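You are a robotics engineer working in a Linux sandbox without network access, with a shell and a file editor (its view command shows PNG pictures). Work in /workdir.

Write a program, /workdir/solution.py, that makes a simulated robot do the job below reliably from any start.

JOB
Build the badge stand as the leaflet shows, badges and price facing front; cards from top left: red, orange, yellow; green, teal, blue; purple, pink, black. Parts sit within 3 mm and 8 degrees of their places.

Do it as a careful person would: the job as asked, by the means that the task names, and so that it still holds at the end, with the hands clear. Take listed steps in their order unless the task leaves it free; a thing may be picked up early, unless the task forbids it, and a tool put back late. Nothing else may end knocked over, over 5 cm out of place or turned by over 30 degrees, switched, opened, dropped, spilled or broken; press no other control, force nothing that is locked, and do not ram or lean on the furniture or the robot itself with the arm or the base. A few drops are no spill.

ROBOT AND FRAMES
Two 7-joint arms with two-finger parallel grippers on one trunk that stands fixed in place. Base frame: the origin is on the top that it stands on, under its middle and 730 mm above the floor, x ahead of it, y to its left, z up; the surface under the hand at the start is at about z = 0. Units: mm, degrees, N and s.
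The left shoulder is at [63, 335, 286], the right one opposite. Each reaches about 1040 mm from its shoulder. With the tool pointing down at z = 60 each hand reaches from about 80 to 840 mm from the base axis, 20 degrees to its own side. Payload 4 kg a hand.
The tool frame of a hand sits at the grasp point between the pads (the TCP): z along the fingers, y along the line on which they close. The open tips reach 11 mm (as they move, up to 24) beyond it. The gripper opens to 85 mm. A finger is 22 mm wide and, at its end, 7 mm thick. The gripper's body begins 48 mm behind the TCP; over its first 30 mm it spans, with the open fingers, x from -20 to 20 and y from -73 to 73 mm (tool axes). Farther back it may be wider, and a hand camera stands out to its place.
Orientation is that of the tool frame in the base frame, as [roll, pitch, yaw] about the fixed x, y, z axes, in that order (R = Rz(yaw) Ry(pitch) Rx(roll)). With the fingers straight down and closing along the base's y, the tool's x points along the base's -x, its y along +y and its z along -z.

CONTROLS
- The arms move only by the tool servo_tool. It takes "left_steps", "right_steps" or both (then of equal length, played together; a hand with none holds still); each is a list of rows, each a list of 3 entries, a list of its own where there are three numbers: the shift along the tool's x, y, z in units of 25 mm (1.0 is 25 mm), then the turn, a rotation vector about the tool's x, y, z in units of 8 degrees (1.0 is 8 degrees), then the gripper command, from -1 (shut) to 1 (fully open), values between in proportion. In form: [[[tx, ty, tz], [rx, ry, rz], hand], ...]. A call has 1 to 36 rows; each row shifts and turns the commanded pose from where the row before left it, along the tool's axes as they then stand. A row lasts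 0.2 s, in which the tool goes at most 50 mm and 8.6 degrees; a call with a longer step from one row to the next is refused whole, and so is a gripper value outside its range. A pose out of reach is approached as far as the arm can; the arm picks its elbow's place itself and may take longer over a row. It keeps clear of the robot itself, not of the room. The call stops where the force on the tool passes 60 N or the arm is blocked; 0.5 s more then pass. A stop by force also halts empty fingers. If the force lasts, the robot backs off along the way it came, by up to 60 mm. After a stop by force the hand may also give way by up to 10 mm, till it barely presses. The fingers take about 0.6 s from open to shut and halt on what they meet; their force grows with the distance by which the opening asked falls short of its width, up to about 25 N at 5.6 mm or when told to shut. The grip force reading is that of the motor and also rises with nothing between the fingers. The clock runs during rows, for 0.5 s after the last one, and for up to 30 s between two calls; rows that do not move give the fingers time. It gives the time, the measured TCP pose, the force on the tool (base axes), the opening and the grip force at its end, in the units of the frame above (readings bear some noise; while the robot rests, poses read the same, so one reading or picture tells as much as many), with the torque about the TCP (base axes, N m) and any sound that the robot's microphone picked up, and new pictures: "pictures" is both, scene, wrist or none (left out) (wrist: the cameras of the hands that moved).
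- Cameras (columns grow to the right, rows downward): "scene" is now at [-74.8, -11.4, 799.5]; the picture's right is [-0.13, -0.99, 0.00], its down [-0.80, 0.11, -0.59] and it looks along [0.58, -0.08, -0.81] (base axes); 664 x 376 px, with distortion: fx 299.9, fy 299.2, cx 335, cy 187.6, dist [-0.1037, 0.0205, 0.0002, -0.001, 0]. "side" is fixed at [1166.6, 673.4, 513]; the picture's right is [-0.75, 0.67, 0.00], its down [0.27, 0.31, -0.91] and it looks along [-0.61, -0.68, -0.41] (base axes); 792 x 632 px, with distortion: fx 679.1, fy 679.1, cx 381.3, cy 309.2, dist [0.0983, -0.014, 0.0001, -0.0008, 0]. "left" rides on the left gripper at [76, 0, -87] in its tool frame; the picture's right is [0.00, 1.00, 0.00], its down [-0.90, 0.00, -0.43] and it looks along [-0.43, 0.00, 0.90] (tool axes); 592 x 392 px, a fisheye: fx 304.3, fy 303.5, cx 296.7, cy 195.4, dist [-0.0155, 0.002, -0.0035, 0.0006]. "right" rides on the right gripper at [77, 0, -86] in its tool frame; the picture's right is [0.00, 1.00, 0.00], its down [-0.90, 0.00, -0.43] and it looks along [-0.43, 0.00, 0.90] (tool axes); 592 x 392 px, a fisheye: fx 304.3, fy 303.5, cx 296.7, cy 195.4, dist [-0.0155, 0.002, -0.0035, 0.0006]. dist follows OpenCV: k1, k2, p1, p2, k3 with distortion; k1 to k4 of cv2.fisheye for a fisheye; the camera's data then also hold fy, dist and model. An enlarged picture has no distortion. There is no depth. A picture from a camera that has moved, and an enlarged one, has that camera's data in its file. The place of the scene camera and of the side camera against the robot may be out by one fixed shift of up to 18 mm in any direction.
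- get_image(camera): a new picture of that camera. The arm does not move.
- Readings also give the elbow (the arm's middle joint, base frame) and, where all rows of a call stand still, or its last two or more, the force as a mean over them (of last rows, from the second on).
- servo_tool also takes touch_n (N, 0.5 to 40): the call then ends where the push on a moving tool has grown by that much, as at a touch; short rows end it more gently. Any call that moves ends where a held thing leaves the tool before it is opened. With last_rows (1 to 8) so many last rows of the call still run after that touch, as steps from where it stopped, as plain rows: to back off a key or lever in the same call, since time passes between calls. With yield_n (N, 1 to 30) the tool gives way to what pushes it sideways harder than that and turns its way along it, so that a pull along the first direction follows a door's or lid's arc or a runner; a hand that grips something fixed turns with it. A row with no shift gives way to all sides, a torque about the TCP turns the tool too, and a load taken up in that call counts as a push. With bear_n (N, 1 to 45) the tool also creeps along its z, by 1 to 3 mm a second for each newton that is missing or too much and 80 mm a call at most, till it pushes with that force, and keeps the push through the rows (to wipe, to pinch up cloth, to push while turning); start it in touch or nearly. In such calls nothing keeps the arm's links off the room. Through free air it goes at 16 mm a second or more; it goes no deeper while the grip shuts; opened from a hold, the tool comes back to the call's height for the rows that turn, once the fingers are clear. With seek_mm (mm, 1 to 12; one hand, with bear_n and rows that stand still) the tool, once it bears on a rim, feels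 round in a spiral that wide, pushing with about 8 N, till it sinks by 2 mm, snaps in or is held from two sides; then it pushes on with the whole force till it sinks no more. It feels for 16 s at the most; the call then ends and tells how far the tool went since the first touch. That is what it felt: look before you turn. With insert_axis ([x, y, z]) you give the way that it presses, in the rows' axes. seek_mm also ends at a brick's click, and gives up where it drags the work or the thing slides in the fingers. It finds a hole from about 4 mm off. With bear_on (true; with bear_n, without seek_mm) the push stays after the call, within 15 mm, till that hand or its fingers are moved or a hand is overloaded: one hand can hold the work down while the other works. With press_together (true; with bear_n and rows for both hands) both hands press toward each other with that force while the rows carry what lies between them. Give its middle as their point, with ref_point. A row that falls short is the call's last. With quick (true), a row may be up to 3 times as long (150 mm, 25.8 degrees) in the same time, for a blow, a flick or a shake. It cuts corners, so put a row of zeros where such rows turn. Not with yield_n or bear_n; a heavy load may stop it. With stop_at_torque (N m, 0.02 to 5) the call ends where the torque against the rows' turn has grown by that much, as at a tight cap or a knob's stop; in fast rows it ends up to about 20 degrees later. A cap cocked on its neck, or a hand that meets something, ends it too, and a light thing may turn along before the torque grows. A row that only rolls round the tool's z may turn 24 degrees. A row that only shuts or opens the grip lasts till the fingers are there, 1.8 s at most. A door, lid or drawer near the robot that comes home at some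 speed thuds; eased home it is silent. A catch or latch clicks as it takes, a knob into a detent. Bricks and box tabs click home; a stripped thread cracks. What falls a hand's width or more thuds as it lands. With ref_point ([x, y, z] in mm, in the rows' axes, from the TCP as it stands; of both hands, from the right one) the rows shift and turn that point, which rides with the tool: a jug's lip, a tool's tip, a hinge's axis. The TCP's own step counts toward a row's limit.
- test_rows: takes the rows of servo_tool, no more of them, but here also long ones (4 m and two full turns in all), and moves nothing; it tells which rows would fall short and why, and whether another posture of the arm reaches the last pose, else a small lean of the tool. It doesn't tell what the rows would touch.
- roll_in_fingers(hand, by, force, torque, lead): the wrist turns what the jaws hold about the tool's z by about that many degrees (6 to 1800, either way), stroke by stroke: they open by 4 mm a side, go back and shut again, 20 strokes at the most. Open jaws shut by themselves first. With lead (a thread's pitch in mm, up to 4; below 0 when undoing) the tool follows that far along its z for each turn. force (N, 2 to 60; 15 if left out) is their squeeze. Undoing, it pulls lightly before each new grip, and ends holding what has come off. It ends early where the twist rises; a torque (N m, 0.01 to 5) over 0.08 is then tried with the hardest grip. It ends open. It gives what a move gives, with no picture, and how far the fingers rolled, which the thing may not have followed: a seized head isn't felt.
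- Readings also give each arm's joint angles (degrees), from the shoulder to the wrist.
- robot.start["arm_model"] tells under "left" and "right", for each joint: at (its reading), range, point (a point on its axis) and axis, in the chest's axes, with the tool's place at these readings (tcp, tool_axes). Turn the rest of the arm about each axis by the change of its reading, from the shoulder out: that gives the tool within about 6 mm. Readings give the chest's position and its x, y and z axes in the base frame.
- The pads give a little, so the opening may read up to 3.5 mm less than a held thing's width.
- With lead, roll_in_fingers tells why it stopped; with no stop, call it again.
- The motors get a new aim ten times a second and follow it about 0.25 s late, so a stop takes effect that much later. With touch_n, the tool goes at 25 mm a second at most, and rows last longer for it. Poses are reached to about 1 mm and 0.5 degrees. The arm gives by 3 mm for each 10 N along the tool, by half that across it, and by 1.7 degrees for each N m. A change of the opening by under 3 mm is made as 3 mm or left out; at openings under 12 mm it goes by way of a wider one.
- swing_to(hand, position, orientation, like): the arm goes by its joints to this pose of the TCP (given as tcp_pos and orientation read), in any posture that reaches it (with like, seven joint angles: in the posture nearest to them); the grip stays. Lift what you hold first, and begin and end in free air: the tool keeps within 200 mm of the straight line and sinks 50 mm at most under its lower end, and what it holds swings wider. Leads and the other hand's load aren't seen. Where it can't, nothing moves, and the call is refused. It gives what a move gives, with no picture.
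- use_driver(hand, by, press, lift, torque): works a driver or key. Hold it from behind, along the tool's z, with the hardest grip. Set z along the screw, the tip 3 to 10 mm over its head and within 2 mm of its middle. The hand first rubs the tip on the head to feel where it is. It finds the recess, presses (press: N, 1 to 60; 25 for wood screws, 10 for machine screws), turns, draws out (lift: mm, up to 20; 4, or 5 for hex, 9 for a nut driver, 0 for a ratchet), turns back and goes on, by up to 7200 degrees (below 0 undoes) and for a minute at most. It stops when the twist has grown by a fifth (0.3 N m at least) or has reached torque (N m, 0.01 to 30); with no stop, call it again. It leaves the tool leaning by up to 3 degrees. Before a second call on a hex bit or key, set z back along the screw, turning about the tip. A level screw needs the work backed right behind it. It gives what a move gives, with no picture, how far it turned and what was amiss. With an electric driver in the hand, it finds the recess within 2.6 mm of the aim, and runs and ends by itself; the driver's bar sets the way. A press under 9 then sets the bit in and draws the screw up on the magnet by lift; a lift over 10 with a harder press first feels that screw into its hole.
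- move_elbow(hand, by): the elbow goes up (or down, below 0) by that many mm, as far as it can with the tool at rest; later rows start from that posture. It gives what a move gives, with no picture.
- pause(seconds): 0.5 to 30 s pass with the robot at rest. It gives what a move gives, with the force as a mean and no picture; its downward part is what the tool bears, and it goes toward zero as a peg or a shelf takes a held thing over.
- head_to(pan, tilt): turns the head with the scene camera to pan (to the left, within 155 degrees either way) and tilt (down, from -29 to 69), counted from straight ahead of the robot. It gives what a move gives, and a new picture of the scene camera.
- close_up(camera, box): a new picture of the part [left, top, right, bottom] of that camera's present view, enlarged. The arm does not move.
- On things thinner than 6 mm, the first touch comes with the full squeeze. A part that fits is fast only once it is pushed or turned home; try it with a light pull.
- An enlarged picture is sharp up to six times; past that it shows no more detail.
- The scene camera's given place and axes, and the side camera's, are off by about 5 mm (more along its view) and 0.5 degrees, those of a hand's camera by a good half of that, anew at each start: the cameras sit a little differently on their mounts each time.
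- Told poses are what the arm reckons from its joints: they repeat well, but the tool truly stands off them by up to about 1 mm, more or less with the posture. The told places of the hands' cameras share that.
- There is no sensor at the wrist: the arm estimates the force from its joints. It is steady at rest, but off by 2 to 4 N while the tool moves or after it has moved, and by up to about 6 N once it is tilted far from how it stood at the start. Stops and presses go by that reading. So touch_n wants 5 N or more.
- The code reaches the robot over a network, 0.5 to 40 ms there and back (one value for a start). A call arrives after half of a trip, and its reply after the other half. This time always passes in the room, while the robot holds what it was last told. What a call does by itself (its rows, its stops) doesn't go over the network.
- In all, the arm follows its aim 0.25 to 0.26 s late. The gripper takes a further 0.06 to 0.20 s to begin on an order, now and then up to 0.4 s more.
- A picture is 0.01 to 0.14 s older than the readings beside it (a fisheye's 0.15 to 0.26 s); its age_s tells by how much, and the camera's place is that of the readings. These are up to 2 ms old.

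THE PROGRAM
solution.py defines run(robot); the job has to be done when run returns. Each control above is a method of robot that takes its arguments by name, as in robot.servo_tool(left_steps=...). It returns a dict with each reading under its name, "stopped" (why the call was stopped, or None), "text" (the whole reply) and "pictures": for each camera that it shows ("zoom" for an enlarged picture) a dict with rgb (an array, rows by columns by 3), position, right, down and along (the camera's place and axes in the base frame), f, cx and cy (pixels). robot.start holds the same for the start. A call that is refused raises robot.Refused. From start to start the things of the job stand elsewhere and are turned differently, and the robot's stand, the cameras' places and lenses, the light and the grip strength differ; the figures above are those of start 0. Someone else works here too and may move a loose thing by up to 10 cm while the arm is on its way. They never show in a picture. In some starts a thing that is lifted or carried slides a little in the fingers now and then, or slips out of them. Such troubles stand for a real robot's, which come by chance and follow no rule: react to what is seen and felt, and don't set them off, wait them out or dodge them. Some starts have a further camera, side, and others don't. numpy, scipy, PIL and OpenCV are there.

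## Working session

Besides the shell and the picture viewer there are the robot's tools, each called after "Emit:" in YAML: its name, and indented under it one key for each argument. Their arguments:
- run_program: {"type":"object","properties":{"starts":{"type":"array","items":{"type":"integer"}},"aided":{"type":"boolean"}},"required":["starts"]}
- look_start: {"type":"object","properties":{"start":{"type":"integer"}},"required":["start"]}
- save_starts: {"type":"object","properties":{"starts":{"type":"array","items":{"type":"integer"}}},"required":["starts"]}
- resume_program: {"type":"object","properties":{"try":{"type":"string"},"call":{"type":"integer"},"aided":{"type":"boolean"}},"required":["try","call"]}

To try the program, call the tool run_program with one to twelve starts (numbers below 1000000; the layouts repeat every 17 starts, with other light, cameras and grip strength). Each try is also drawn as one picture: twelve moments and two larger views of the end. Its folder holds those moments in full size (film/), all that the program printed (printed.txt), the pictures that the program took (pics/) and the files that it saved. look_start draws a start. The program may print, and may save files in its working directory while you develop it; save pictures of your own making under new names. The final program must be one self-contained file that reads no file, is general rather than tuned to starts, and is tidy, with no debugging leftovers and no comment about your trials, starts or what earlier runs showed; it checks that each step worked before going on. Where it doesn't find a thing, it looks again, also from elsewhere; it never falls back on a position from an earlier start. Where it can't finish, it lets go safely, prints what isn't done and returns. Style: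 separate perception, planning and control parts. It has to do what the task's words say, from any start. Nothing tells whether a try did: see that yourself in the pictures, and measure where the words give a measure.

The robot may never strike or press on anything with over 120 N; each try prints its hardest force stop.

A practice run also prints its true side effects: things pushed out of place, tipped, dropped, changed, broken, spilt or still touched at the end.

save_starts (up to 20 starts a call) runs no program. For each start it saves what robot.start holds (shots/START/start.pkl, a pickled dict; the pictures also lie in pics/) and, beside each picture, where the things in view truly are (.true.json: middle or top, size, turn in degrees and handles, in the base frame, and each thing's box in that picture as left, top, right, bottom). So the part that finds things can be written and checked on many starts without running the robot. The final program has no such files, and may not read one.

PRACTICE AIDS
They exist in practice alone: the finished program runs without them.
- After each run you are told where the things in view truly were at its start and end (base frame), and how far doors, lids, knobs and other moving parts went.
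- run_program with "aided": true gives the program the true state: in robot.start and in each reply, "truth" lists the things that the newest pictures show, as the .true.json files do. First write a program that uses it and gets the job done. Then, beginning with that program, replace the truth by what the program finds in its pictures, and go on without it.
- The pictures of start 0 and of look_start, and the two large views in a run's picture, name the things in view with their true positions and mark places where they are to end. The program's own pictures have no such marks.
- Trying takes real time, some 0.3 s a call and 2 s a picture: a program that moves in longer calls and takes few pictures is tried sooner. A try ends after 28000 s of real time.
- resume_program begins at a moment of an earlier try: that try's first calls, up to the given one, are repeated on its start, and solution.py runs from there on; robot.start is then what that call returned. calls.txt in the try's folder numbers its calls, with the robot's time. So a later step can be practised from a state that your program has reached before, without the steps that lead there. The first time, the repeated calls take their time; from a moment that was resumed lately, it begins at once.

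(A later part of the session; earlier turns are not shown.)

Emit:
run_program:
  starts: [88,89,90,91,92,93,94,95,96,97,98,99]
  aided: true

```text
start 88: the program ran to its end; ended at 2407 s after 1045 calls; force stops 0; side effects: wb post1 on the floor; picture: runs/033_start88/film.png
truly, at the start (base frame, mm): stepped cheek middle [725.0, -45.0, 57.0], turned 90.0 degrees; stepped cheek middle [725.0, 125.0, 57.0], turned 90.0 degrees; plain rail middle [575.0, -157.0, 20.0], turned 180.0 degrees; plain rail middle [575.0, -267.0, 20.0], turned 180.0 degrees; drilled rail middle [575.0, -212.0, 20.0], turned 180.0 degrees; dowel post middle [725.0, 255.0, 61.0], turned 90.0 degrees; dowel post middle [725.0, 325.0, 61.0], turned 90.0 degrees; header sign middle [575.0, -322.0, 30.0], turned 180.0 degrees; price slate middle [660.0, 320.0, 25.0], turned 90.0 degrees; red badge card middle [563.0, 220.0, 44.0], turned 90.0 degrees; orange badge card middle [663.0, 220.0, 44.0], turned 90.0 degrees; yellow badge card middle [463.0, 320.0, 44.0], turned 90.0 degrees; green badge card middle [613.0, 220.0, 44.0], turned 90.0 degrees; teal badge card middle [513.0, 220.0, 44.0], turned 90.0 degrees; blue badge card middle [513.0, 320.0, 44.0], turned 90.0 degrees; purple badge card middle [463.0, 220.0, 44.0], turned 90.0 degrees
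truly, at the end (base frame, mm): stepped cheek middle [560.0, -83.0, 66.0], turned -180.0 degrees; stepped cheek middle [559.0, 113.0, 66.0], turned -180.0 degrees; plain rail middle [559.0, 15.0, 83.0], turned 90.0 degrees; plain rail middle [606.0, 15.0, 53.0], turned 90.0 degrees; drilled rail middle [513.0, 14.0, 113.0], turned 90.0 degrees; dowel post middle [513.0, 128.0, 160.0], turned 90.0 degrees; dowel post middle [833.0, 305.0, -724.0], turned 100.0 degrees; header sign middle [575.0, -322.0, 30.0], turned 180.0 degrees; price slate middle [645.0, 15.0, 36.0], turned 90.0 degrees; red badge card middle [519.0, -47.0, 148.0], turned 90.0 degrees; orange badge card middle [519.0, 14.0, 148.0], turned 90.0 degrees; yellow badge card middle [519.0, 77.0, 148.0], turned 90.0 degrees; green badge card middle [565.0, -46.0, 118.0], turned 90.0 degrees; teal badge card middle [565.0, 15.0, 118.0], turned 90.0 degrees; blue badge card middle [565.0, 77.0, 118.0], turned 90.0 degrees; purple badge card middle [612.0, -47.0, 88.0], turned 90.0 degrees
the cheek was dropped for practice
the plain rail was dropped for practice
the green card does not seem to sit right
the blue card was dropped for practice
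the dowel was dropped for practice
the dowel is not to be seen
the dowel is still missing
the dowel is not to be seen
the dowel is still missing
the dowel is not to be seen
not done: left dowel, header

start 89: the program ran to its end; ended at 1900 s after 863 calls; force stops 0; side effects: none; picture: runs/033_start89/film.png
truly, at the start (base frame, mm): stepped cheek middle [725.0, -45.0, 57.0], turned 90.0 degrees; stepped cheek middle [725.0, 125.0, 57.0], turned 90.0 degrees; plain rail middle [575.0, -157.0, 20.0], turned 180.0 degrees; plain rail middle [575.0, -267.0, 20.0], turned 180.0 degrees; drilled rail middle [575.0, -212.0, 20.0], turned 180.0 degrees; dowel post middle [725.0, 255.0, 61.0], turned 90.0 degrees; dowel post middle [725.0, 325.0, 61.0], turned 90.0 degrees; header sign middle [639.0, -325.0, 30.0], turned 7.0 degrees; price slate middle [660.0, 320.0, 25.0], turned 90.0 degrees; red badge card middle [563.0, 220.0, 44.0], turned 90.0 degrees; orange badge card middle [663.0, 220.0, 44.0], turned 90.0 degrees; yellow badge card middle [463.0, 320.0, 44.0], turned 90.0 degrees; green badge card middle [613.0, 220.0, 44.0], turned 90.0 degrees; teal badge card middle [513.0, 220.0, 44.0], turned 90.0 degrees; blue badge card middle [513.0, 320.0, 44.0], turned 90.0 degrees; purple badge card middle [463.0, 220.0, 44.0], turned 90.0 degrees
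truly, at the end (base frame, mm): stepped cheek middle [560.0, -83.0, 66.0], turned -180.0 degrees; stepped cheek middle [560.0, 113.0, 66.0], turned -180.0 degrees; plain rail middle [560.0, 14.0, 83.0], turned -90.0 degrees; plain rail middle [606.0, 15.0, 53.0], turned 90.0 degrees; drilled rail middle [514.0, 14.0, 113.0], turned 90.0 degrees; dowel post middle [515.0, 128.0, 160.0], turned 90.0 degrees; dowel post middle [515.0, -99.0, 160.0], turned 90.0 degrees; header sign middle [515.0, 15.0, 217.0], turned 90.0 degrees; price slate middle [645.0, 16.0, 36.0], turned 90.0 degrees; red badge card middle [520.0, -48.0, 148.0], turned 90.0 degrees; orange badge card middle [520.0, 15.0, 148.0], turned 90.0 degrees; yellow badge card middle [520.0, 76.0, 148.0], turned -90.0 degrees; green badge card middle [566.0, -48.0, 118.0], turned 90.0 degrees; teal badge card middle [566.0, 14.0, 118.0], turned 90.0 degrees; blue badge card middle [566.0, 77.0, 118.0], turned 90.0 degrees; purple badge card middle [611.0, -47.0, 88.0], turned 90.0 degrees
the cheek was dropped for practice
the plain rail was dropped for practice
the orange card was dropped for practice
the yellow card was dropped for practice
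the header was dropped for practice
the stand is built

start 90: the program ran to its end; ended at 2784 s after 1162 calls; force stops 0; side effects: none; picture: runs/033_start90/film.png
truly, at the start (base frame, mm): stepped cheek middle [725.0, -45.0, 57.0], turned 90.0 degrees; stepped cheek middle [725.0, 125.0, 57.0], turned 90.0 degrees; plain rail middle [575.0, -157.0, 20.0], turned 180.0 degrees; plain rail middle [575.0, -267.0, 20.0], turned 180.0 degrees; drilled rail middle [575.0, -212.0, 20.0], turned 180.0 degrees; dowel post middle [725.0, 255.0, 61.0], turned 90.0 degrees; dowel post middle [725.0, 325.0, 61.0], turned 90.0 degrees; header sign middle [575.0, -322.0, 30.0], turned 180.0 degrees; price slate middle [660.0, 320.0, 25.0], turned 90.0 degrees; red badge card middle [563.0, 220.0, 44.0], turned 90.0 degrees; orange badge card middle [663.0, 220.0, 44.0], turned 90.0 degrees; yellow badge card middle [463.0, 320.0, 44.0], turned 90.0 degrees; green badge card middle [613.0, 220.0, 44.0], turned 90.0 degrees; teal badge card middle [513.0, 220.0, 44.0], turned 90.0 degrees; blue badge card middle [513.0, 320.0, 44.0], turned 90.0 degrees; purple badge card middle [463.0, 220.0, 44.0], turned 90.0 degrees
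truly, at the end (base frame, mm): stepped cheek middle [561.0, -83.0, 66.0], turned 180.0 degrees; stepped cheek middle [560.0, 113.0, 66.0], turned 180.0 degrees; plain rail middle [561.0, 15.0, 83.0], turned 90.0 degrees; plain rail middle [607.0, 14.0, 53.0], turned 90.0 degrees; drilled rail middle [514.0, 15.0, 113.0], turned 90.0 degrees; dowel post middle [691.0, 42.0, 15.0], turned -179.0 degrees; dowel post middle [725.0, 325.0, 61.0], turned 90.0 degrees; header sign middle [575.0, -322.0, 30.0], turned 180.0 degrees; price slate middle [660.0, 320.0, 25.0], turned 90.0 degrees; red badge card middle [520.0, -47.0, 148.0], turned 90.0 degrees; orange badge card middle [520.0, 15.0, 148.0], turned 90.0 degrees; yellow badge card middle [519.0, 77.0, 148.0], turned 90.0 degrees; green badge card middle [614.0, 220.0, 44.0], turned 90.0 degrees; teal badge card middle [513.0, 220.0, 44.0], turned 90.0 degrees; blue badge card middle [514.0, 319.0, 44.0], turned 90.0 degrees; purple badge card middle [606.0, -48.0, 88.0], turned 90.0 degrees
the yellow card was dropped for practice
the yellow card is not where it was
the blue card does not seem to sit right
the dowel was dropped for practice
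the black card is in the fingers' way
the black card slipped out of the fingers
the pink card is in the fingers' way
the pink card lies too deep in the stand
  File "solution.py", line 2686, in w
    try: r=f(self,*a,**k)
           ~^^^^^^^^^^^^^
  File "solution.py", line 2310, in fill
    if not self.recover(trouble, seat):
           ~~~~~~~~~~~~^^^^^^^^^^^^^^^
  File "solution.py", line 2324, in recover
    self.dig_out(part)
    ~~~~~~~~~~~~^^^^^^
  File "solution.py", line 2686, in w
    try: r=f(self,*a,**k)
           ~^^^^^^^^^^^^^
  File "solution.py", line 2333, in dig_out
    self.put_away(built)
    ~~~~~~~~~~~~~^^^^^^^
  File "solution.py", line 2342, in put_away
    home = self.homes[part]
           ~~~~~~~~~~^^^^^^
KeyError: None

start 91: the program ran to its end; ended at 681 s after 269 calls; force stops 0; side effects: none; picture: runs/033_start91/film.png
truly, at the start (base frame, mm): stepped cheek middle [725.0, -45.0, 57.0], turned 90.0 degrees; stepped cheek middle [725.0, 125.0, 57.0], turned 90.0 degrees; plain rail middle [575.0, -157.0, 20.0], turned 180.0 degrees; plain rail middle [575.0, -267.0, 20.0], turned 180.0 degrees; drilled rail middle [575.0, -212.0, 20.0], turned 180.0 degrees; dowel post middle [725.0, 255.0, 61.0], turned 90.0 degrees; dowel post middle [725.0, 325.0, 61.0], turned 90.0 degrees; header sign middle [575.0, -322.0, 30.0], turned 180.0 degrees; price slate middle [660.0, 320.0, 25.0], turned 90.0 degrees; red badge card middle [563.0, 220.0, 44.0], turned 90.0 degrees; orange badge card middle [663.0, 220.0, 44.0], turned 90.0 degrees; yellow badge card middle [463.0, 320.0, 44.0], turned 90.0 degrees; green badge card middle [613.0, 220.0, 44.0], turned 90.0 degrees; teal badge card middle [513.0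, 220.0, 44.0], turned 90.0 degrees; blue badge card middle [513.0, 320.0, 44.0], turned 90.0 degrees; purple badge card middle [463.0, 220.0, 44.0], turned 90.0 degrees
truly, at the end (base frame, mm): stepped cheek middle [560.0, -83.0, 66.0], turned 180.0 degrees; stepped cheek middle [641.0, 146.0, 61.0], turned 151.0 degrees; plain rail middle [575.0, -157.0, 20.0], turned 180.0 degrees; plain rail middle [575.0, -267.0, 20.0], turned 180.0 degrees; drilled rail middle [575.0, -212.0, 20.0], turned 180.0 degrees; dowel post middle [725.0, 255.0, 61.0], turned 90.0 degrees; dowel post middle [725.0, 325.0, 61.0], turned 90.0 degrees; header sign middle [575.0, -322.0, 30.0], turned 180.0 degrees; price slate middle [645.0, 15.0, 36.0], turned 90.0 degrees; red badge card middle [564.0, 220.0, 44.0], turned 90.0 degrees; orange badge card middle [664.0, 220.0, 44.0], turned 90.0 degrees; yellow badge card middle [464.0, 320.0, 44.0], turned 90.0 degrees; green badge card middle [614.0, 220.0, 44.0], turned 90.0 degrees; teal badge card middle [514.0, 220.0, 44.0], turned 90.0 degrees; blue badge card middle [514.0, 320.0, 44.0], turned 90.0 degrees; purple badge card middle [464.0, 220.0, 44.0], turned 90.0 degrees
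the cheek was dropped for practice
the left arm finds no way
the left arm finds no way
the left arm finds no way
the left arm finds no way
the left arm finds no way
the left arm finds no way
the left arm finds no way
the left arm finds no way
the left arm finds no way
the price slate was dropped for practice
the left arm finds no way
the left arm finds no way
not done: right cheek, low rail, middle rail, top rail, red card, orange card, yellow card, green card, teal card, blue card, purple card, pink card, black card, left dowel, right dowel, header

start 92: the program ran to its end; ended at 3366 s after 1158 calls; force stops 0; side effects: wb cheek0 on the floor; picture: runs/033_start92/film.png
truly, at the start (base frame, mm): stepped cheek middle [725.0, -45.0, 57.0], turned 90.0 degrees; stepped cheek middle [725.0, 125.0, 57.0], turned 90.0 degrees; plain rail middle [448.0, 48.0, 20.0], turned 89.0 degrees; plain rail middle [612.0, -264.0, 20.0], turned 4.0 degrees; drilled rail middle [575.0, -212.0, 20.0], turned 180.0 degrees; dowel post middle [725.0, 255.0, 61.0], turned 90.0 degrees; dowel post middle [725.0, 325.0, 61.0], turned 90.0 degrees; header sign middle [575.0, -322.0, 30.0], turned 180.0 degrees; price slate middle [660.0, 320.0, 25.0], turned 90.0 degrees; red badge card middle [563.0, 220.0, 44.0], turned 90.0 degrees; orange badge card middle [663.0, 220.0, 44.0], turned 90.0 degrees; yellow badge card middle [463.0, 320.0, 44.0], turned 90.0 degrees; green badge card middle [613.0, 220.0, 44.0], turned 90.0 degrees; teal badge card middle [513.0, 220.0, 44.0], turned 90.0 degrees; blue badge card middle [513.0, 320.0, 44.0], turned 90.0 degrees; purple badge card middle [463.0, 220.0, 44.0], turned 90.0 degrees
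truly, at the end (base frame, mm): stepped cheek middle [1033.0, -405.0, -727.0], turned -118.0 degrees; stepped cheek middle [560.0, 113.0, 66.0], turned 180.0 degrees; plain rail middle [448.0, 48.0, 20.0], turned 89.0 degrees; plain rail middle [612.0, -264.0, 20.0], turned 4.0 degrees; drilled rail middle [575.0, -212.0, 20.0], turned 180.0 degrees; dowel post middle [725.0, 255.0, 61.0], turned 90.0 degrees; dowel post middle [725.0, 325.0, 61.0], turned 90.0 degrees; header sign middle [575.0, -322.0, 30.0], turned 180.0 degrees; price slate middle [645.0, 16.0, 36.0], turned 90.0 degrees; red badge card middle [564.0, 220.0, 44.0], turned 90.0 degrees; orange badge card middle [664.0, 220.0, 44.0], turned 90.0 degrees; yellow badge card middle [464.0, 320.0, 44.0], turned 90.0 degrees; green badge card middle [614.0, 220.0, 44.0], turned 90.0 degrees; teal badge card middle [514.0, 220.0, 44.0], turned 90.0 degrees; blue badge card middle [514.0, 320.0, 44.0], turned 90.0 degrees; purple badge card middle [464.0, 220.0, 44.0], turned 90.0 degrees
the cheek was dropped for practice
the cheek is not to be seen
the cheek slipped out of the fingers
the cheek is still missing
the cheek lies too deep in the stand
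the cheek was dropped for practice
the cheek had to be shifted
the cheek had to be shifted
there is no grip for the cheek
the cheek lies too deep in the stand
there is no grip for the cheek
the cheek lies too deep in the stand
there is no grip for the cheek
the cheek lies too deep in the stand
the cheek is still missing
there is no grip for the cheek
not done: left cheek, low rail, middle rail, top rail, red card, orange card, yellow card, green card, teal card, blue card, purple card, pink card, black card, left dowel, right dowel, header

start 93: the program ran to its end; ended at 2045 s after 892 calls; force stops 0; side effects: none; picture: runs/033_start93/film.png
truly, at the start (base frame, mm): stepped cheek middle [725.0, -45.0, 57.0], turned 90.0 degrees; stepped cheek middle [725.0, 125.0, 57.0], turned 90.0 degrees; plain rail middle [575.0, -157.0, 20.0], turned 180.0 degrees; plain rail middle [575.0, -267.0, 20.0], turned 180.0 degrees; drilled rail middle [575.0, -212.0, 20.0], turned 180.0 degrees; dowel post middle [725.0, 255.0, 61.0], turned 90.0 degrees; dowel post middle [725.0, 325.0, 61.0], turned 90.0 degrees; header sign middle [575.0, -322.0, 30.0], turned 180.0 degrees; price slate middle [660.0, 320.0, 25.0], turned 90.0 degrees; red badge card middle [563.0, 220.0, 44.0], turned 90.0 degrees; orange badge card middle [663.0, 220.0, 44.0], turned 90.0 degrees; yellow badge card middle [463.0, 320.0, 44.0], turned 90.0 degrees; green badge card middle [613.0, 220.0, 44.0], turned 90.0 degrees; teal badge card middle [513.0, 220.0, 44.0], turned 90.0 degrees; blue badge card middle [513.0, 320.0, 44.0], turned 90.0 degrees; purple badge card middle [463.0, 220.0, 44.0], turned 90.0 degrees
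truly, at the end (base frame, mm): stepped cheek middle [559.0, -83.0, 66.0], turned 180.0 degrees; stepped cheek middle [559.0, 113.0, 66.0], turned 180.0 degrees; plain rail middle [559.0, 15.0, 83.0], turned 90.0 degrees; plain rail middle [606.0, 15.0, 53.0], turned -90.0 degrees; drilled rail middle [513.0, 15.0, 113.0], turned -90.0 degrees; dowel post middle [513.0, 129.0, 160.0], turned 90.0 degrees; dowel post middle [513.0, -99.0, 160.0], turned 90.0 degrees; header sign middle [574.0, -376.0, 11.0], turned 180.0 degrees; price slate middle [645.0, 15.0, 36.0], turned 90.0 degrees; red badge card middle [518.0, -47.0, 148.0], turned 90.0 degrees; orange badge card middle [518.0, 16.0, 148.0], turned 90.0 degrees; yellow badge card middle [519.0, 76.0, 148.0], turned 90.0 degrees; green badge card middle [564.0, -47.0, 118.0], turned 90.0 degrees; teal badge card middle [565.0, 15.0, 118.0], turned 90.0 degrees; blue badge card middle [565.0, 77.0, 118.0], turned 90.0 degrees; purple badge card middle [611.0, -48.0, 88.0], turned 90.0 degrees
the cheek was dropped for practice
the plain rail was dropped for practice
the purple card was dropped for practice
the header was dropped for practice
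the header had to be shifted
the header had to be shifted
the header had to be shifted
the header had to be shifted
the header had to be shifted
the header had to be shifted
there is no grip for the header
there is no grip for the header
there is no grip for the header
there is no grip for the header
there is no grip for the header
not done: header

start 94: the program ran to its end; ended at 1512 s after 710 calls; force stops 0; side effects: none; picture: runs/033_start94/film.png
truly, at the start (base frame, mm): stepped cheek middle [725.0, -45.0, 57.0], turned 90.0 degrees; stepped cheek middle [725.0, 125.0, 57.0], turned 90.0 degrees; plain rail middle [575.0, -157.0, 20.0], turned 180.0 degrees; plain rail middle [575.0, -267.0, 20.0], turned 180.0 degrees; drilled rail middle [575.0, -212.0, 20.0], turned 180.0 degrees; dowel post middle [725.0, 255.0, 61.0], turned 90.0 degrees; dowel post middle [725.0, 325.0, 61.0], turned 90.0 degrees; header sign middle [640.0, -322.0, 30.0], turned 176.0 degrees; price slate middle [660.0, 320.0, 25.0], turned 90.0 degrees; red badge card middle [563.0, 220.0, 44.0], turned 90.0 degrees; orange badge card middle [663.0, 220.0, 44.0], turned 90.0 degrees; yellow badge card middle [463.0, 320.0, 44.0], turned 90.0 degrees; green badge card middle [613.0, 220.0, 44.0], turned 90.0 degrees; teal badge card middle [513.0, 220.0, 44.0], turned 90.0 degrees; blue badge card middle [513.0, 320.0, 44.0], turned 90.0 degrees; purple badge card middle [463.0, 220.0, 44.0], turned 90.0 degrees
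truly, at the end (base frame, mm): stepped cheek middle [560.0, -83.0, 66.0], turned 180.0 degrees; stepped cheek middle [561.0, 113.0, 66.0], turned -180.0 degrees; plain rail middle [560.0, 14.0, 83.0], turned 90.0 degrees; plain rail middle [606.0, 15.0, 53.0], turned 90.0 degrees; drilled rail middle [514.0, 14.0, 113.0], turned -90.0 degrees; dowel post middle [514.0, -99.0, 160.0], turned 90.0 degrees; dowel post middle [514.0, 128.0, 160.0], turned -55.0 degrees; header sign middle [514.0, 15.0, 217.0], turned -90.0 degrees; price slate middle [645.0, 16.0, 36.0], turned 90.0 degrees; red badge card middle [520.0, -47.0, 148.0], turned 90.0 degrees; orange badge card middle [520.0, 15.0, 148.0], turned 90.0 degrees; yellow badge card middle [520.0, 76.0, 148.0], turned 90.0 degrees; green badge card middle [565.0, -48.0, 118.0], turned 90.0 degrees; teal badge card middle [565.0, 14.0, 118.0], turned 90.0 degrees; blue badge card middle [566.0, 76.0, 118.0], turned 90.0 degrees; purple badge card middle [611.0, -47.0, 88.0], turned 90.0 degrees
the plain rail was dropped for practice
the plain rail slipped out of the fingers
the pink card was dropped for practice
the dowel was dropped for practice
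the stand is built

start 95: the program ran to its end; ended at 12457 s after 3771 calls; force stops 0; side effects: none; picture: runs/033_start95/film.png
truly, at the start (base frame, mm): stepped cheek middle [725.0, -45.0, 57.0], turned 90.0 degrees; stepped cheek middle [725.0, 125.0, 57.0], turned 90.0 degrees; plain rail middle [575.0, -157.0, 20.0], turned 180.0 degrees; plain rail middle [575.0, -267.0, 20.0], turned 180.0 degrees; drilled rail middle [575.0, -212.0, 20.0], turned 180.0 degrees; dowel post middle [725.0, 255.0, 61.0], turned 90.0 degrees; dowel post middle [725.0, 325.0, 61.0], turned 90.0 degrees; header sign middle [575.0, -322.0, 30.0], turned 180.0 degrees; price slate middle [660.0, 320.0, 25.0], turned 90.0 degrees; red badge card middle [563.0, 220.0, 44.0], turned 90.0 degrees; orange badge card middle [663.0, 220.0, 44.0], turned 90.0 degrees; yellow badge card middle [463.0, 320.0, 44.0], turned 90.0 degrees; green badge card middle [613.0, 220.0, 44.0], turned 90.0 degrees; teal badge card middle [513.0, 220.0, 44.0], turned 90.0 degrees; blue badge card middle [513.0, 320.0, 44.0], turned 90.0 degrees; purple badge card middle [463.0, 220.0, 44.0], turned 90.0 degrees
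truly, at the end (base frame, mm): stepped cheek middle [560.0, -83.0, 66.0], turned 180.0 degrees; stepped cheek middle [560.0, 113.0, 66.0], turned 180.0 degrees; plain rail middle [606.0, 15.0, 53.0], turned -90.0 degrees; plain rail middle [563.0, 15.0, 89.0], turned -90.0 degrees; drilled rail middle [517.0, 17.0, 122.0], turned -91.0 degrees; dowel post middle [654.0, 129.0, 44.0], turned 97.0 degrees; dowel post middle [566.0, -100.0, 110.0], turned 85.0 degrees; header sign middle [715.0, 17.0, 34.0], turned -90.0 degrees; price slate middle [645.0, 14.0, 36.0], turned 90.0 degrees; red badge card middle [551.0, -46.0, 111.0], turned 88.0 degrees; orange badge card middle [552.0, 16.0, 113.0], turned 88.0 degrees; yellow badge card middle [552.0, 78.0, 115.0], turned 89.0 degrees; green badge card middle [593.0, -46.0, 107.0], turned 90.0 degrees; teal badge card middle [593.0, 15.0, 107.0], turned 90.0 degrees; blue badge card middle [593.0, 77.0, 108.0], turned 90.0 degrees; purple badge card middle [612.0, -48.0, 87.0], turned 90.0 degrees
the black card was dropped for practice
the teal card is still missing
the teal card is not to be seen
the teal card is still missing
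the teal card is not to be seen
the teal card is still missing
the header was dropped for practice
the header does not seem to sit right
the header is not to be seen
the header is still missing
the red card is still missing
the plain rail is still missing
the plain rail is not to be seen
the plain rail is still missing
the plain rail is not to be seen
the drilled rail is still missing
the drilled rail is not to be seen
the plain rail is still missing
the plain rail is not to be seen
the drilled rail is still missing
the drilled rail is not to be seen
the drilled rail is still missing
the drilled rail is not to be seen
the purple card is still missing
the purple card is not to be seen
the pink card is still missing
the pink card is not to be seen
the purple card is still missing
the purple card is not to be seen
the pink card is still missing
the pink card is not to be seen
the purple card is still missing
the purple card is not to be seen
the pink card is still missing
the pink card is not to be seen
not done: middle rail, top rail, red card, orange card, yellow card, green card, teal card, blue card, purple card, pink card, left dowel, right dowel, header

start 96: the program ran to its end; ended at 1404 s after 679 calls; force stops 0; side effects: none; picture: runs/033_start96/film.png
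truly, at the start (base frame, mm): stepped cheek middle [725.0, -45.0, 57.0], turned 90.0 degrees; stepped cheek middle [725.0, 125.0, 57.0], turned 90.0 degrees; plain rail middle [575.0, -157.0, 20.0], turned 180.0 degrees; plain rail middle [575.0, -267.0, 20.0], turned 180.0 degrees; drilled rail middle [575.0, -212.0, 20.0], turned 180.0 degrees; dowel post middle [725.0, 255.0, 61.0], turned 90.0 degrees; dowel post middle [725.0, 325.0, 61.0], turned 90.0 degrees; header sign middle [593.0, -353.0, 30.0], turned -177.0 degrees; price slate middle [660.0, 320.0, 25.0], turned 90.0 degrees; red badge card middle [563.0, 220.0, 44.0], turned 90.0 degrees; orange badge card middle [663.0, 220.0, 44.0], turned 90.0 degrees; yellow badge card middle [463.0, 320.0, 44.0], turned 90.0 degrees; green badge card middle [613.0, 220.0, 44.0], turned 90.0 degrees; teal badge card middle [513.0, 220.0, 44.0], turned 90.0 degrees; blue badge card middle [513.0, 320.0, 44.0], turned 90.0 degrees; purple badge card middle [463.0, 220.0, 44.0], turned 90.0 degrees
truly, at the end (base frame, mm): stepped cheek middle [561.0, -83.0, 66.0], turned -180.0 degrees; stepped cheek middle [559.0, 113.0, 66.0], turned -180.0 degrees; plain rail middle [560.0, 15.0, 83.0], turned 90.0 degrees; plain rail middle [606.0, 15.0, 53.0], turned 90.0 degrees; drilled rail middle [514.0, 14.0, 113.0], turned 91.0 degrees; dowel post middle [512.0, 128.0, 160.0], turned 90.0 degrees; dowel post middle [515.0, -99.0, 160.0], turned 90.0 degrees; header sign middle [513.0, 14.0, 217.0], turned 91.0 degrees; price slate middle [645.0, 14.0, 36.0], turned 90.0 degrees; red badge card middle [520.0, -48.0, 148.0], turned 91.0 degrees; orange badge card middle [519.0, 15.0, 148.0], turned 91.0 degrees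; yellow badge card middle [519.0, 76.0, 148.0], turned 91.0 degrees; green badge card middle [566.0, -47.0, 118.0], turned 90.0 degrees; teal badge card middle [565.0, 15.0, 118.0], turned 90.0 degrees; blue badge card middle [565.0, 76.0, 118.0], turned 90.0 degrees; purple badge card middle [612.0, -47.0, 88.0], turned 90.0 degrees
the cheek was dropped for practice
the plain rail was dropped for practice
the plain rail is not where it was
the plain rail was dropped for practice
the stand is built

start 97: the program ran to its end; ended at 1202 s after 618 calls; force stops 0; side effects: none; picture: runs/033_start97/film.png
truly, at the start (base frame, mm): stepped cheek middle [725.0, -45.0, 57.0], turned 90.0 degrees; stepped cheek middle [725.0, 125.0, 57.0], turned 90.0 degrees; plain rail middle [575.0, -157.0, 20.0], turned 180.0 degrees; plain rail middle [575.0, -267.0, 20.0], turned 180.0 degrees; drilled rail middle [575.0, -212.0, 20.0], turned 180.0 degrees; dowel post middle [725.0, 255.0, 61.0], turned 90.0 degrees; dowel post middle [725.0, 325.0, 61.0], turned 90.0 degrees; header sign middle [575.0, -322.0, 30.0], turned 180.0 degrees; price slate middle [660.0, 320.0, 25.0], turned 90.0 degrees; red badge card middle [563.0, 220.0, 44.0], turned 90.0 degrees; orange badge card middle [663.0, 220.0, 44.0], turned 90.0 degrees; yellow badge card middle [463.0, 320.0, 44.0], turned 90.0 degrees; green badge card middle [613.0, 220.0, 44.0], turned 90.0 degrees; teal badge card middle [513.0, 220.0, 44.0], turned 90.0 degrees; blue badge card middle [513.0, 320.0, 44.0], turned 90.0 degrees; purple badge card middle [463.0, 220.0, 44.0], turned 90.0 degrees
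truly, at the end (base frame, mm): stepped cheek middle [560.0, -83.0, 66.0], turned 180.0 degrees; stepped cheek middle [559.0, 113.0, 66.0], turned -180.0 degrees; plain rail middle [559.0, 15.0, 83.0], turned 90.0 degrees; plain rail middle [605.0, 15.0, 53.0], turned -90.0 degrees; drilled rail middle [513.0, 15.0, 113.0], turned 90.0 degrees; dowel post middle [513.0, 128.0, 160.0], turned 90.0 degrees; dowel post middle [513.0, -100.0, 160.0], turned 90.0 degrees; header sign middle [513.0, 14.0, 217.0], turned 90.0 degrees; price slate middle [645.0, 14.0, 36.0], turned 90.0 degrees; red badge card middle [519.0, -47.0, 148.0], turned 90.0 degrees; orange badge card middle [519.0, 15.0, 148.0], turned 90.0 degrees; yellow badge card middle [519.0, 76.0, 148.0], turned 90.0 degrees; green badge card middle [565.0, -47.0, 118.0], turned 90.0 degrees; teal badge card middle [565.0, 15.0, 118.0], turned 90.0 degrees; blue badge card middle [565.0, 78.0, 118.0], turned 90.0 degrees; purple badge card middle [611.0, -48.0, 88.0], turned 90.0 degrees
the purple card was dropped for practice
the header was dropped for practice
the stand is built

start 98: the program ran to its end; ended at 1729 s after 575 calls; force stops 0; side effects: wb cheek1 on the floor; picture: runs/033_start98/film.png
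truly, at the start (base frame, mm): stepped cheek middle [725.0, -45.0, 57.0], turned 90.0 degrees; stepped cheek middle [725.0, 125.0, 57.0], turned 90.0 degrees; plain rail middle [575.0, -157.0, 20.0], turned 180.0 degrees; plain rail middle [575.0, -267.0, 20.0], turned 180.0 degrees; drilled rail middle [575.0, -212.0, 20.0], turned 180.0 degrees; dowel post middle [725.0, 255.0, 61.0], turned 90.0 degrees; dowel post middle [725.0, 325.0, 61.0], turned 90.0 degrees; header sign middle [761.0, -144.0, 30.0], turned 91.0 degrees; price slate middle [660.0, 320.0, 25.0], turned 90.0 degrees; red badge card middle [563.0, 220.0, 44.0], turned 90.0 degrees; orange badge card middle [663.0, 220.0, 44.0], turned 90.0 degrees; yellow badge card middle [463.0, 320.0, 44.0], turned 90.0 degrees; green badge card middle [613.0, 220.0, 44.0], turned 90.0 degrees; teal badge card middle [513.0, 220.0, 44.0], turned 90.0 degrees; blue badge card middle [513.0, 320.0, 44.0], turned 90.0 degrees; purple badge card middle [463.0, 220.0, 44.0], turned 90.0 degrees
truly, at the end (base frame, mm): stepped cheek middle [560.0, -83.0, 66.0], turned -180.0 degrees; stepped cheek middle [1131.0, -198.0, -727.0], turned -73.0 degrees; plain rail middle [575.0, -157.0, 20.0], turned 180.0 degrees; plain rail middle [575.0, -267.0, 20.0], turned 180.0 degrees; drilled rail middle [575.0, -212.0, 20.0], turned 180.0 degrees; dowel post middle [725.0, 255.0, 61.0], turned 90.0 degrees; dowel post middle [725.0, 325.0, 61.0], turned 90.0 degrees; header sign middle [761.0, -144.0, 30.0], turned 91.0 degrees; price slate middle [645.0, 15.0, 36.0], turned 90.0 degrees; red badge card middle [564.0, 220.0, 44.0], turned 90.0 degrees; orange badge card middle [664.0, 220.0, 44.0], turned 90.0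 degrees; yellow badge card middle [464.0, 320.0, 44.0], turned 90.0 degrees; green badge card middle [614.0, 220.0, 44.0], turned 90.0 degrees; teal badge card middle [514.0, 220.0, 44.0], turned 90.0 degrees; blue badge card middle [514.0, 320.0, 44.0], turned 90.0 degrees; purple badge card middle [464.0, 220.0, 44.0], turned 90.0 degrees
the cheek was dropped for practice
the cheek is not to be seen
the cheek is still missing
the cheek is not to be seen
the cheek is still missing
the cheek is not to be seen
not done: right cheek, low rail, middle rail, top rail, red card, orange card, yellow card, green card, teal card, blue card, purple card, pink card, black card, left dowel, right dowel, header

start 99: the program ran to its end; ended at 2524 s after 1146 calls; force stops 0; side effects: none; picture: runs/033_start99/film.png
truly, at the start (base frame, mm): stepped cheek middle [675.0, -45.0, 57.0], turned 90.0 degrees; stepped cheek middle [675.0, 125.0, 57.0], turned 90.0 degrees; plain rail middle [568.0, -155.0, 20.0], turned -178.0 degrees; plain rail middle [548.0, -253.0, 20.0], turned -178.0 degrees; drilled rail middle [525.0, -212.0, 20.0], turned 180.0 degrees; dowel post middle [675.0, 255.0, 61.0], turned 90.0 degrees; dowel post middle [675.0, 325.0, 61.0], turned 90.0 degrees; header sign middle [487.0, -352.0, 30.0], turned 0.0 degrees; price slate middle [610.0, 320.0, 25.0], turned 90.0 degrees; red badge card middle [513.0, 220.0, 44.0], turned 90.0 degrees; orange badge card middle [613.0, 220.0, 44.0], turned 90.0 degrees; yellow badge card middle [413.0, 320.0, 44.0], turned 90.0 degrees; green badge card middle [563.0, 220.0, 44.0], turned 90.0 degrees; teal badge card middle [463.0, 220.0, 44.0], turned 90.0 degrees; blue badge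 card middle [463.0, 320.0, 44.0], turned 90.0 degrees; purple badge card middle [413.0, 220.0, 44.0], turned 90.0 degrees
truly, at the end (base frame, mm): stepped cheek middle [509.0, -83.0, 66.0], turned 180.0 degrees; stepped cheek middle [510.0, 113.0, 66.0], turned 180.0 degrees; plain rail middle [556.0, 15.0, 53.0], turned 90.0 degrees; plain rail middle [509.0, 14.0, 83.0], turned -90.0 degrees; drilled rail middle [463.0, 15.0, 113.0], turned -90.0 degrees; dowel post middle [463.0, 129.0, 160.0], turned 116.0 degrees; dowel post middle [463.0, -98.0, 160.0], turned 90.0 degrees; header sign middle [463.0, 16.0, 217.0], turned 90.0 degrees; price slate middle [595.0, 15.0, 36.0], turned 90.0 degrees; red badge card middle [468.0, -46.0, 148.0], turned 90.0 degrees; orange badge card middle [469.0, 15.0, 148.0], turned 90.0 degrees; yellow badge card middle [469.0, 77.0, 148.0], turned 90.0 degrees; green badge card middle [515.0, -47.0, 118.0], turned 90.0 degrees; teal badge card middle [515.0, 15.0, 118.0], turned 90.0 degrees; blue badge card middle [515.0, 76.0, 118.0], turned 90.0 degrees; purple badge card middle [561.0, -48.0, 88.0], turned 90.0 degrees
the drilled rail was dropped for practice
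the green card was dropped for practice
the teal card was dropped for practice
the dowel was dropped for practice
the price slate was dropped for practice
the price slate could not be passed on
the red card lies too deep in the stand
the stand is built
```

```bash
cd /workdir; for s in 88 91 92 98; do echo "== $s"; grep -E "DROP|FOUND|UNSEEN|text:|NOREACH|SHOVE|HANDED|DIG|HOME| pick |TROUBLE in (travel|post|pick|install)" runs/033_start$s/trace.txt | grep -vE "pick (left|right) .* w (1.5|22.0|12) open (16.5|37.0|27.0)" | cut -c1-190 | head -24; done
```

```text
== 88
[44 t=134]  pick right [725.27 -45.15   9.1 ] tool [-34.38  -0.    88.71] lean 20 w 6 open 21.0
[65 t=168]  pick left [725.16 125.17   9.24] tool [-40.     0.    86.42] lean 0 w 6 open 21.0
[73 t=190]  DROP cheek [560.45 112.4   99.39]
[100 t=246]  FOUND cheek [559.78 112.71  65.55] x [ 1. -0. -0.] z [ 0. -0.  1.] TRUE stepped cheek [560.0, 113.0, 66.0] yaw -180.0 tilt 0 z [18.0, 113.0]
[114 t=277]  pick right [ 575.89 -267.57    9.83] tool [ 0.    0.   28.28] lean 1 w 22.0 open 33.0
[147 t=323]  pick right [ 575.66 -157.39    9.57] tool [ 0.    0.   28.28] lean 0 w 22.0 open 33.0
[159 t=344]  DROP plain rail [564.77 -30.28 145.57]
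[193 t=447]  FOUND plain rail [566.74 -26.84  64.92] x [-0.49  0.86 -0.18] z [-0.35 -0.    0.94] TRUE plain rail [566.0, -27.0, 65.0] yaw 120.0 tilt 20 z [29.0, 102.0]
[372 t=719] TROUBLE in install Mislaid the green card does not seem to sit right
[407 t=809]  FOUND green card [560.57 -46.15 117.87] x [-0.01  1.    0.  ] z [ 0. -0.  1.] TRUE green badge card [563.0, -46.0, 118.0] yaw 90.0 tilt 0 z [83.0, 153.0]
[457 t=946]  FOUND green card [560.53 -46.09 117.79] x [-0.01  1.    0.  ] z [0. 0. 1.] TRUE green badge card [563.0, -46.0, 118.0] yaw 90.0 tilt 0 z [83.0, 153.0]
[486 t=994]  DROP blue card [558.62  91.15 221.24]
[487 t=997]   text: heard: thud
[519 t=1105]  FOUND blue card [672.92  81.82  27.8 ] x [ 0.76  0.54 -0.37] z [ 0.49 -0.84 -0.23] TRUE blue badge card [671.0, 82.0, 26.0] yaw 36.0 tilt 104 z [5.0, 47.0]
[536 t=1151]  pick left [655.77 111.23  35.94] tool [ 0.   11.68  8.87] lean 22 w 56 open 71.0
[562 t=1225]   HANDED True right [ 0.    0.   82.76] [ 0.  0. -1.] w 1.5 F [-0.2 -2.7  2.1]
[649 t=1366]  DROP dowel [726.96 324.44 137.94]
[650 t=1368]   text: heard: thud
[755 t=1643]   NOREACH right 1
[755 t=1643]  UNSEEN dowel [726.96 324.44 137.94] x [-0.  1. -0.] z [-0.03  0.    1.  ] TRUE dowel post [725.0, 255.0, 61.0] yaw 90.0 tilt 0 z [9.0, 113.0]
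[837 t=1846]   NOREACH left 1
[896 t=2013]   NOREACH right 1
[908 t=2056]  UNSEEN dowel [726.96 324.44 137.94] x [-0.  1. -0.] z [-0.03  0.    1.  ] TRUE price slate [660.0, 320.0, 25.0] yaw 90.0 tilt 0 z [9.0, 41.0]
[1006 t=2309]   NOREACH right 1
== 91
[44 t=133]  pick right [724.71 -46.74   9.29] tool [-34.38  -0.    88.71] lean 20 w 6 open 21.0
[65 t=168]  pick left [724.95 123.34   9.67] tool [-40.     0.    86.42] lean 0 w 6 open 21.0
[73 t=190]  DROP cheek [636.87 108.89 149.12]
[104 t=287]  FOUND cheek [641.13 143.63  61.34] x [ 0.87 -0.49  0.  ] z [0.38 0.68 0.63] TRUE stepped cheek [641.0, 146.0, 61.0] yaw 151.0 tilt 51 z [29.0, 94.0]
[119 t=326]  pick left [623.13 111.43  31.41] tool [25.    0.   48.42] lean 51 w 6 open 21.0
[120 t=332]   NOREACH left 1
[125 t=342]   NOREACH left 1
[125 t=342] TROUBLE in pick Trouble the left arm finds no way
[126 t=343]  pick left [623.13 111.43  31.41] tool [25.    0.   48.42] lean 51 w 6 open 21.0
[127 t=349]   NOREACH left 1
[130 t=354]   NOREACH left 1
[130 t=354] TROUBLE in pick Trouble the left arm finds no way
[130 t=354]  pick left [623.13 111.43  31.41] tool [25.    0.   48.42] lean 51 w 6 open 21.0
[131 t=359]   NOREACH left 1
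[134 t=364]   NOREACH left 1
[134 t=364] TROUBLE in pick Trouble the left arm finds no way
[135 t=365]  pick left [623.13 111.43  31.41] tool [25.    0.   48.42] lean 51 w 6 open 21.0
[136 t=371]   NOREACH left 1
[139 t=375]   NOREACH left 1
[139 t=375] TROUBLE in pick Trouble the left arm finds no way
[139 t=375]  pick left [623.13 111.43  31.41] tool [25.    0.   48.42] lean 51 w 6 open 21.0
[140 t=381]   NOREACH left 1
[143 t=386]   NOREACH left 1
[143 t=386] TROUBLE in pick Trouble the left arm finds no way
== 92
[48 t=140]  pick right [725.38 -45.65   9.11] tool [-34.38  -0.    88.71] lean 20 w 6 open 21.0
[56 t=158]  DROP cheek [726.72 -46.22 108.9 ]
[57 t=160]   text: heard: thud
[58 t=165]   text: heard: thud
[247 t=770]  UNSEEN cheek [726.72 -46.22 108.9 ] x [ 0. -1. -0.] z [ 0. -0.  1.] TRUE stepped cheek [725.0, 125.0, 57.0] yaw 90.0 tilt 0 z [9.0, 104.0]
[250 t=776]  pick left [725.26 124.39   9.43] tool [-40.     0.    86.42] lean 0 w 6 open 21.0
[259 t=797] TROUBLE in install Dropped the cheek slipped out of the fingers
[406 t=1249]  FOUND cheek [725.2  136.25  56.11] x [-0.   -1.    0.01] z [0.   0.01 1.  ] TRUE stepped cheek [725.0, 138.0, 57.0] yaw 90.0 tilt 0 z [9.0, 104.0]
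[406 t=1249]  pick left [725.18 136.01   8.61] tool [-40.     0.    86.42] lean 0 w 6 open 21.0
[602 t=1841]  FOUND cheek [548.44 -38.02  14.45] x [ 1.    0.   -0.02] z [-0.  1. -0.] TRUE plain rail [448.0, 48.0, 20.0] yaw 89.0 tilt 0 z [9.0, 31.0]
[602 t=1841] DIG cheek
[602 t=1841] HOME cheek
[602 t=1841]  pick left [560.22 111.99  17.77] tool [-40.     0.    86.42] lean 0 w 6 open 21.0
[610 t=1864]  DROP cheek [722.06 123.06 146.91]
[641 t=1963]  FOUND cheek [687.4  148.67  50.41] x [-0.15 -0.98  0.08] z [-0.81  0.17  0.57] TRUE stepped cheek [687.0, 150.0, 51.0] yaw 81.0 tilt 55 z [16.0, 86.0]
[641 t=1963]  SHOVE cheek
[676 t=2055]  FOUND cheek [687.42 148.57  50.54] x [-0.15 -0.99  0.08] z [-0.81  0.17  0.57] TRUE stepped cheek [687.0, 150.0, 51.0] yaw 81.0 tilt 56 z [16.0, 86.0]
[676 t=2055]  SHOVE cheek
[709 t=2149]  FOUND cheek [692.39 148.82  51.61] x [-0. -1.  0.] z [-0.75  0.    0.66] TRUE stepped cheek [692.0, 150.0, 52.0] yaw 90.0 tilt 49 z [19.0, 86.0]
[709 t=2149]  pick left [728.22 148.77  20.43] tool [ 9.43  0.   65.29] lean 49 w 6 open 21.0
[786 t=2359]  FOUND cheek [553.76 -77.02   9.71] x [ 1.  0. -0.] z [-0.    1.   -0.01] TRUE drilled rail [575.0, -212.0, 20.0] yaw 180.0 tilt 0 z [9.0, 31.0]
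[786 t=2359] HOME cheek
[786 t=2359]  SHOVE cheek
[789 t=2400]  pick left [725.51 123.65   8.47] tool [-40.     0.    86.42] lean 0 w 6 open 21.0
== 98
[42 t=130]  pick right [724.86 -46.6    9.24] tool [-34.38  -0.    88.71] lean 20 w 6 open 21.0
[63 t=164]  pick left [725.01 123.77   9.35] tool [-40.     0.    86.42] lean 0 w 6 open 21.0
[71 t=183]  DROP cheek [725.03 123.74  94.79]
[72 t=185]   text: heard: thud
[73 t=192]   text: heard: thud
[240 t=713]  UNSEEN cheek [725.03 123.74  94.79] x [-0.01 -1.    0.01] z [-0.    0.01  1.  ] TRUE orange badge card [664.0, 220.0, 44.0] yaw 90.0 tilt 3 z [9.0, 79.0]
[353 t=1067]  UNSEEN cheek [725.03 123.74  94.79] x [-0.01 -1.    0.01] z [-0.    0.01  1.  ] TRUE orange badge card [664.0, 220.0, 44.0] yaw 90.0 tilt 3 z [9.0, 79.0]
[536 t=1642]  UNSEEN cheek [725.03 123.74  94.79] x [-0.01 -1.    0.01] z [-0.    0.01  1.  ] TRUE orange badge card [664.0, 220.0, 44.0] yaw 90.0 tilt 3 z [9.0, 79.0]
[538 t=1652]  pick left [660.3  318.38   8.4 ] tool [ 0.    2.22 32.88] lean 15 w 70 open 81.0
```

```bash
cd /workdir && awk '/DROP yellow/{on=1} /SEAT green/{on=0} on' runs/033_start89/trace.txt | grep -vE "ELBOW|out of reach" | cut -c1-250 | head -60
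```

```text
[456 t=1025]  DROP yellow card [504.41 131.32 249.67]
[457 t=1027]   text: heard: thud
[457 t=1027]  LOOKING for yellow card [503.62 131.38 214.67] lost457
[472 t=1054]    plausible 7 -6/0.33 -25/0.26 -27/0.38 -24/0.26 -36/0.30 -28/0.34 -31/0.21 -22/0.26
[472 t=1054]    plausible 7 (156, 0.86, [554.0, 114.0, 110.0]) (156, 0.86, [554.0, 114.0, 110.0]) (7, 0.53, [554.0, 114.0, 110.0]) 156/0.86 7/0.53 7/0.53 156/0.86 -44/0.39 -13/0.50 5/0.33 60/0.48 59/0.48 10/0.34 58/0.47 -0/0.32
[486 t=1119]    plausible 5 (153, 0.89, [554.0, 114.0, 109.0]) (148, 0.87, [554.0, 114.0, 110.0]) (29, 0.56, [554.0, 114.0, 109.0]) 148/0.87 29/0.56 153/0.89 25/0.55
[486 t=1119]   wayup True [553.65 114.36 109.48] y [0.55 0.   0.83] z [ 0.83  0.02 -0.55]
[486 t=1119]  FOUND yellow card [553.65 114.36 109.48] x [-0.02  1.    0.01] z [ 0.83  0.02 -0.55] TRUE yellow badge card [552.0, 113.0, 107.0] yaw 91.0 tilt 124 z [85.0, 129.0]
[486 t=1119]  REVIEW
[502 t=1163]    err True 6 [606.52  16.24  42.26]
[502 t=1163]   SITS True low rail [ 0.18  0.1   0.18 -0.21 -0.    0.05]
[502 t=1163]    err True 6 [560.61  15.7   72.13]
[502 t=1163]   SITS True middle rail [-0.41  0.    0.07  0.14  0.07  0.18]
[502 t=1163]    err True 6 [513.75 -46.72 112.78]
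[502 t=1163]   SITS True red card [-0.19 -0.03  0.5   0.01  0.04 -0.02]
[502 t=1163]    err True 6 [514.21  16.11 112.84]
[502 t=1163]   SITS True orange card [ 0.69 -0.27  0.49 -0.24 -0.02 -0.06]
[502 t=1163]  REVIEWED True
[502 t=1163]  RESCUE
[502 t=1163]  pick left [524.54 113.6  128.89] tool [ 0.    7.01 30.95] lean 4 w 56 open 71.0
[509 t=1186]   fit105 yellow s=0.83/83 x=0.88 z=0.78 m=36 d=[-0.65  0.01  0.29 -0.04 -0.05  0.08] st=[-0.4   0.01 -0.24]
[512 t=1191]   clasp True 56 56.1 1.7
[513 t=1192]   held w 56.1 f 1.5 J [ 27.  42.   7.  76.  -6.  65. -20.]
[518 t=1207]    plausible 2 (37, 0.66, [535.0, -153.0, 271.0]) 44/0.76 -3/0.55 37/0.66 -3/0.55
[518 t=1207]   wayup True [ 534.72 -153.09  270.58] y [-0.46  0.89 -0.01] z [0.52 0.28 0.81]
[518 t=1207]   shown [0.52 0.28 0.81] hold [  6.25   1.16   3.18 -89.69   0.04 155.81]
[524 t=1229]   fit106 yellow s=0.70/50 x=0.71 z=0.72 m=15 d=[-0.13 -0.19 -0.11 -0.    0.12 -0.15] st=[-0.27 -0.15 -0.3 ] st=[-0.02  0.57  0.54]
[524 t=1229]   fit107 yellow s=0.80/38 x=0.77 z=0.85 m=16 d=[-0.16 -0.38 -0.22 -0.18  0.16 -0.23] st=[-0.3  -0.24 -0.17] st=[-0.12  0.51  0.47]
[524 t=1229]   fit108 yellow s=0.80/38 x=0.76 z=0.85 m=16 d=[-0.14  1.62  2.9  -0.19  0.18 -0.26] st=[-0.41 -0.43 -0.  ] st=[-0.23  0.32  0.45]
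[524 t=1229]    err True 2 [-263.81   18.65   53.66   30.66   -7.36  -17.55]
[529 t=1241]   HANDED True right [-25.45   0.    84.15] [ 0.64  0.   -0.77] w 1.7 F [ 1.7  1.3 -0.1]
[534 t=1254]   fit109 yellow s=0.71/78 x=0.75 z=0.62 m=25 d=[-0.35 -0.22 -0.92  0.08  0.    0.08] | drille s=0.77/163 x=0.71 z=0.78 m=61 st=[ 1.52 -0.09 -0.17] st=[-0.29  0.39 -1.21]
[534 t=1254]   fit110 yellow s=0.74/70 x=0.80 z=0.63 m=24 d=[-0.5  -0.35 -1.48 -0.05 -0.19  0.22] | drille s=0.77/161 x=0.70 z=0.78 m=61 st=[ 1.25 -0.09 -0.37] st=[-0.08 -0.01 -1.11]
[534 t=1254]   fit111 yellow s=0.74/71 x=0.81 z=0.63 m=25 d=[-0.57 -0.32  2.31 -0.04 -0.2   0.26] | drille s=0.78/160 x=0.70 z=0.78 m=61 st=[ 1.12 -0.23 -0.32] st=[ 0.01 -0.2  -1.07]
[534 t=1254]    err True 2 [-0.61 -2.01  9.63  0.13  0.08 -0.39]
[539 t=1262]   fit112 yellow s=0.69/127 x=0.75 z=0.61 m=37 d=[-0.48 -0.17 -1.53 -0.03 -0.09 -0.11] | drille s=0.66/260 x=0.65 z=0.67 m=68 st=[-0.01 -0.04  0.08] st=[ 0.13  0.08 -0.76] st=[-0.49 -0.15 -1.69]
[539 t=1262]   fit113 yellow s=0.68/132 x=0.74 z=0.60 m=37 d=[-0.66 -0.22 -2.   -0.04 -0.13 -0.13] | drille s=0.67/257 x=0.66 z=0.68 m=69 st=[-0.04 -0.49  0.15] st=[ 0.33 -0.19 -0.46] st=[-0.62 -0.3  -1.33]
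[539 t=1262]   fit114 yellow s=0.68/132 x=0.74 z=0.60 m=37 d=[-0.69 -0.17  1.83 -0.04 -0.14 -0.13] | drille s=0.67/257 x=0.67 z=0.68 m=69 st=[-0.12 -0.64  0.18] st=[ 0.39 -0.34 -0.4 ] st=[-0.58 -0.35 -1.19]
[539 t=1262]   fit115 yellow s=0.67/133 x=0.74 z=0.59 m=37 d=[-0.7  -0.06  7.66 -0.04 -0.15 -0.13] | drille s=0.67/257 x=0.67 z=0.68 m=69 st=[-0.21 -0.78  0.21] st=[ 0.43 -0.49 -0.37] st=[-0.53 -0.42 -1.09]
[539 t=1262]   fit116 yellow s=0.68/132 x=0.74 z=0.60 m=37 d=[-8.8  -0.26 -3.44 -0.05  5.85 -0.13] | drille s=0.67/257 x=0.66 z=0.68 m=69 st=[-0.07 -0.57  0.16] st=[ 0.36 -0.25 -0.42] st=[-0.61 -0.32 -1.27]
[539 t=1262]   fit117 yellow s=0.68/132 x=0.74 z=0.60 m=37 d=[ 7.24 -0.25  0.14 -0.04 -6.14 -0.14] | drille s=0.67/257 x=0.66 z=0.68 m=69 st=[-0.06 -0.57  0.16] st=[ 0.37 -0.24 -0.42] st=[-0.62 -0.31 -1.27]
[539 t=1262]    err True 3 [-0.56  0.95  2.93 -0.05 -0.05  0.06]
[540 t=1266]   pressed 0 True [ -0.23  -0.52 -11.13  -0.05  -0.05   0.06] F [2.2 0.1 0.1]
[545 t=1271]   fit118 yellow s=0.74/50 x=0.63 z=0.79 m=18 d=[-0.44 -0.05  0.14  0.45 -0.16 -0.42] | drille s=0.55/149 x=0.64 z=0.57 m=23 st=[-0.08 -0.84  0.26] st=[-0.1  -0.2  -1.64]
[545 t=1271]   fit119 yellow s=0.73/51 x=0.62 z=0.78 m=17 d=[-0.43 -0.13 -2.6   0.61 -0.35 -0.38] | drille s=0.58/141 x=0.66 z=0.60 m=26 st=[-0.1  -0.82  0.28] st=[-0.21  0.07 -1.66]
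[545 t=1271]   fit120 yellow s=0.15/81 x=0.19 z=0.10 m=-21 d=[ 0.33 -0.51 -0.58  3.82 -0.05 -0.01] | drille s=0.57/131 x=0.63 z=0.58 m=22 st=[ 0.25 -0.04  0.27] st=[-0.96  0.02 -1.69]
[545 t=1271]    err True 2 [ -0.31   0.7  -10.03   4.55  -0.19  -0.31]
[545 t=1271] DONE yellow card [-0.31  0.76  0.92  0.55 -0.2  -0.3 ] TRUE yellow badge card [520.0, 76.0, 148.0] yaw -90.0 tilt 174 z [113.0, 183.0]
```

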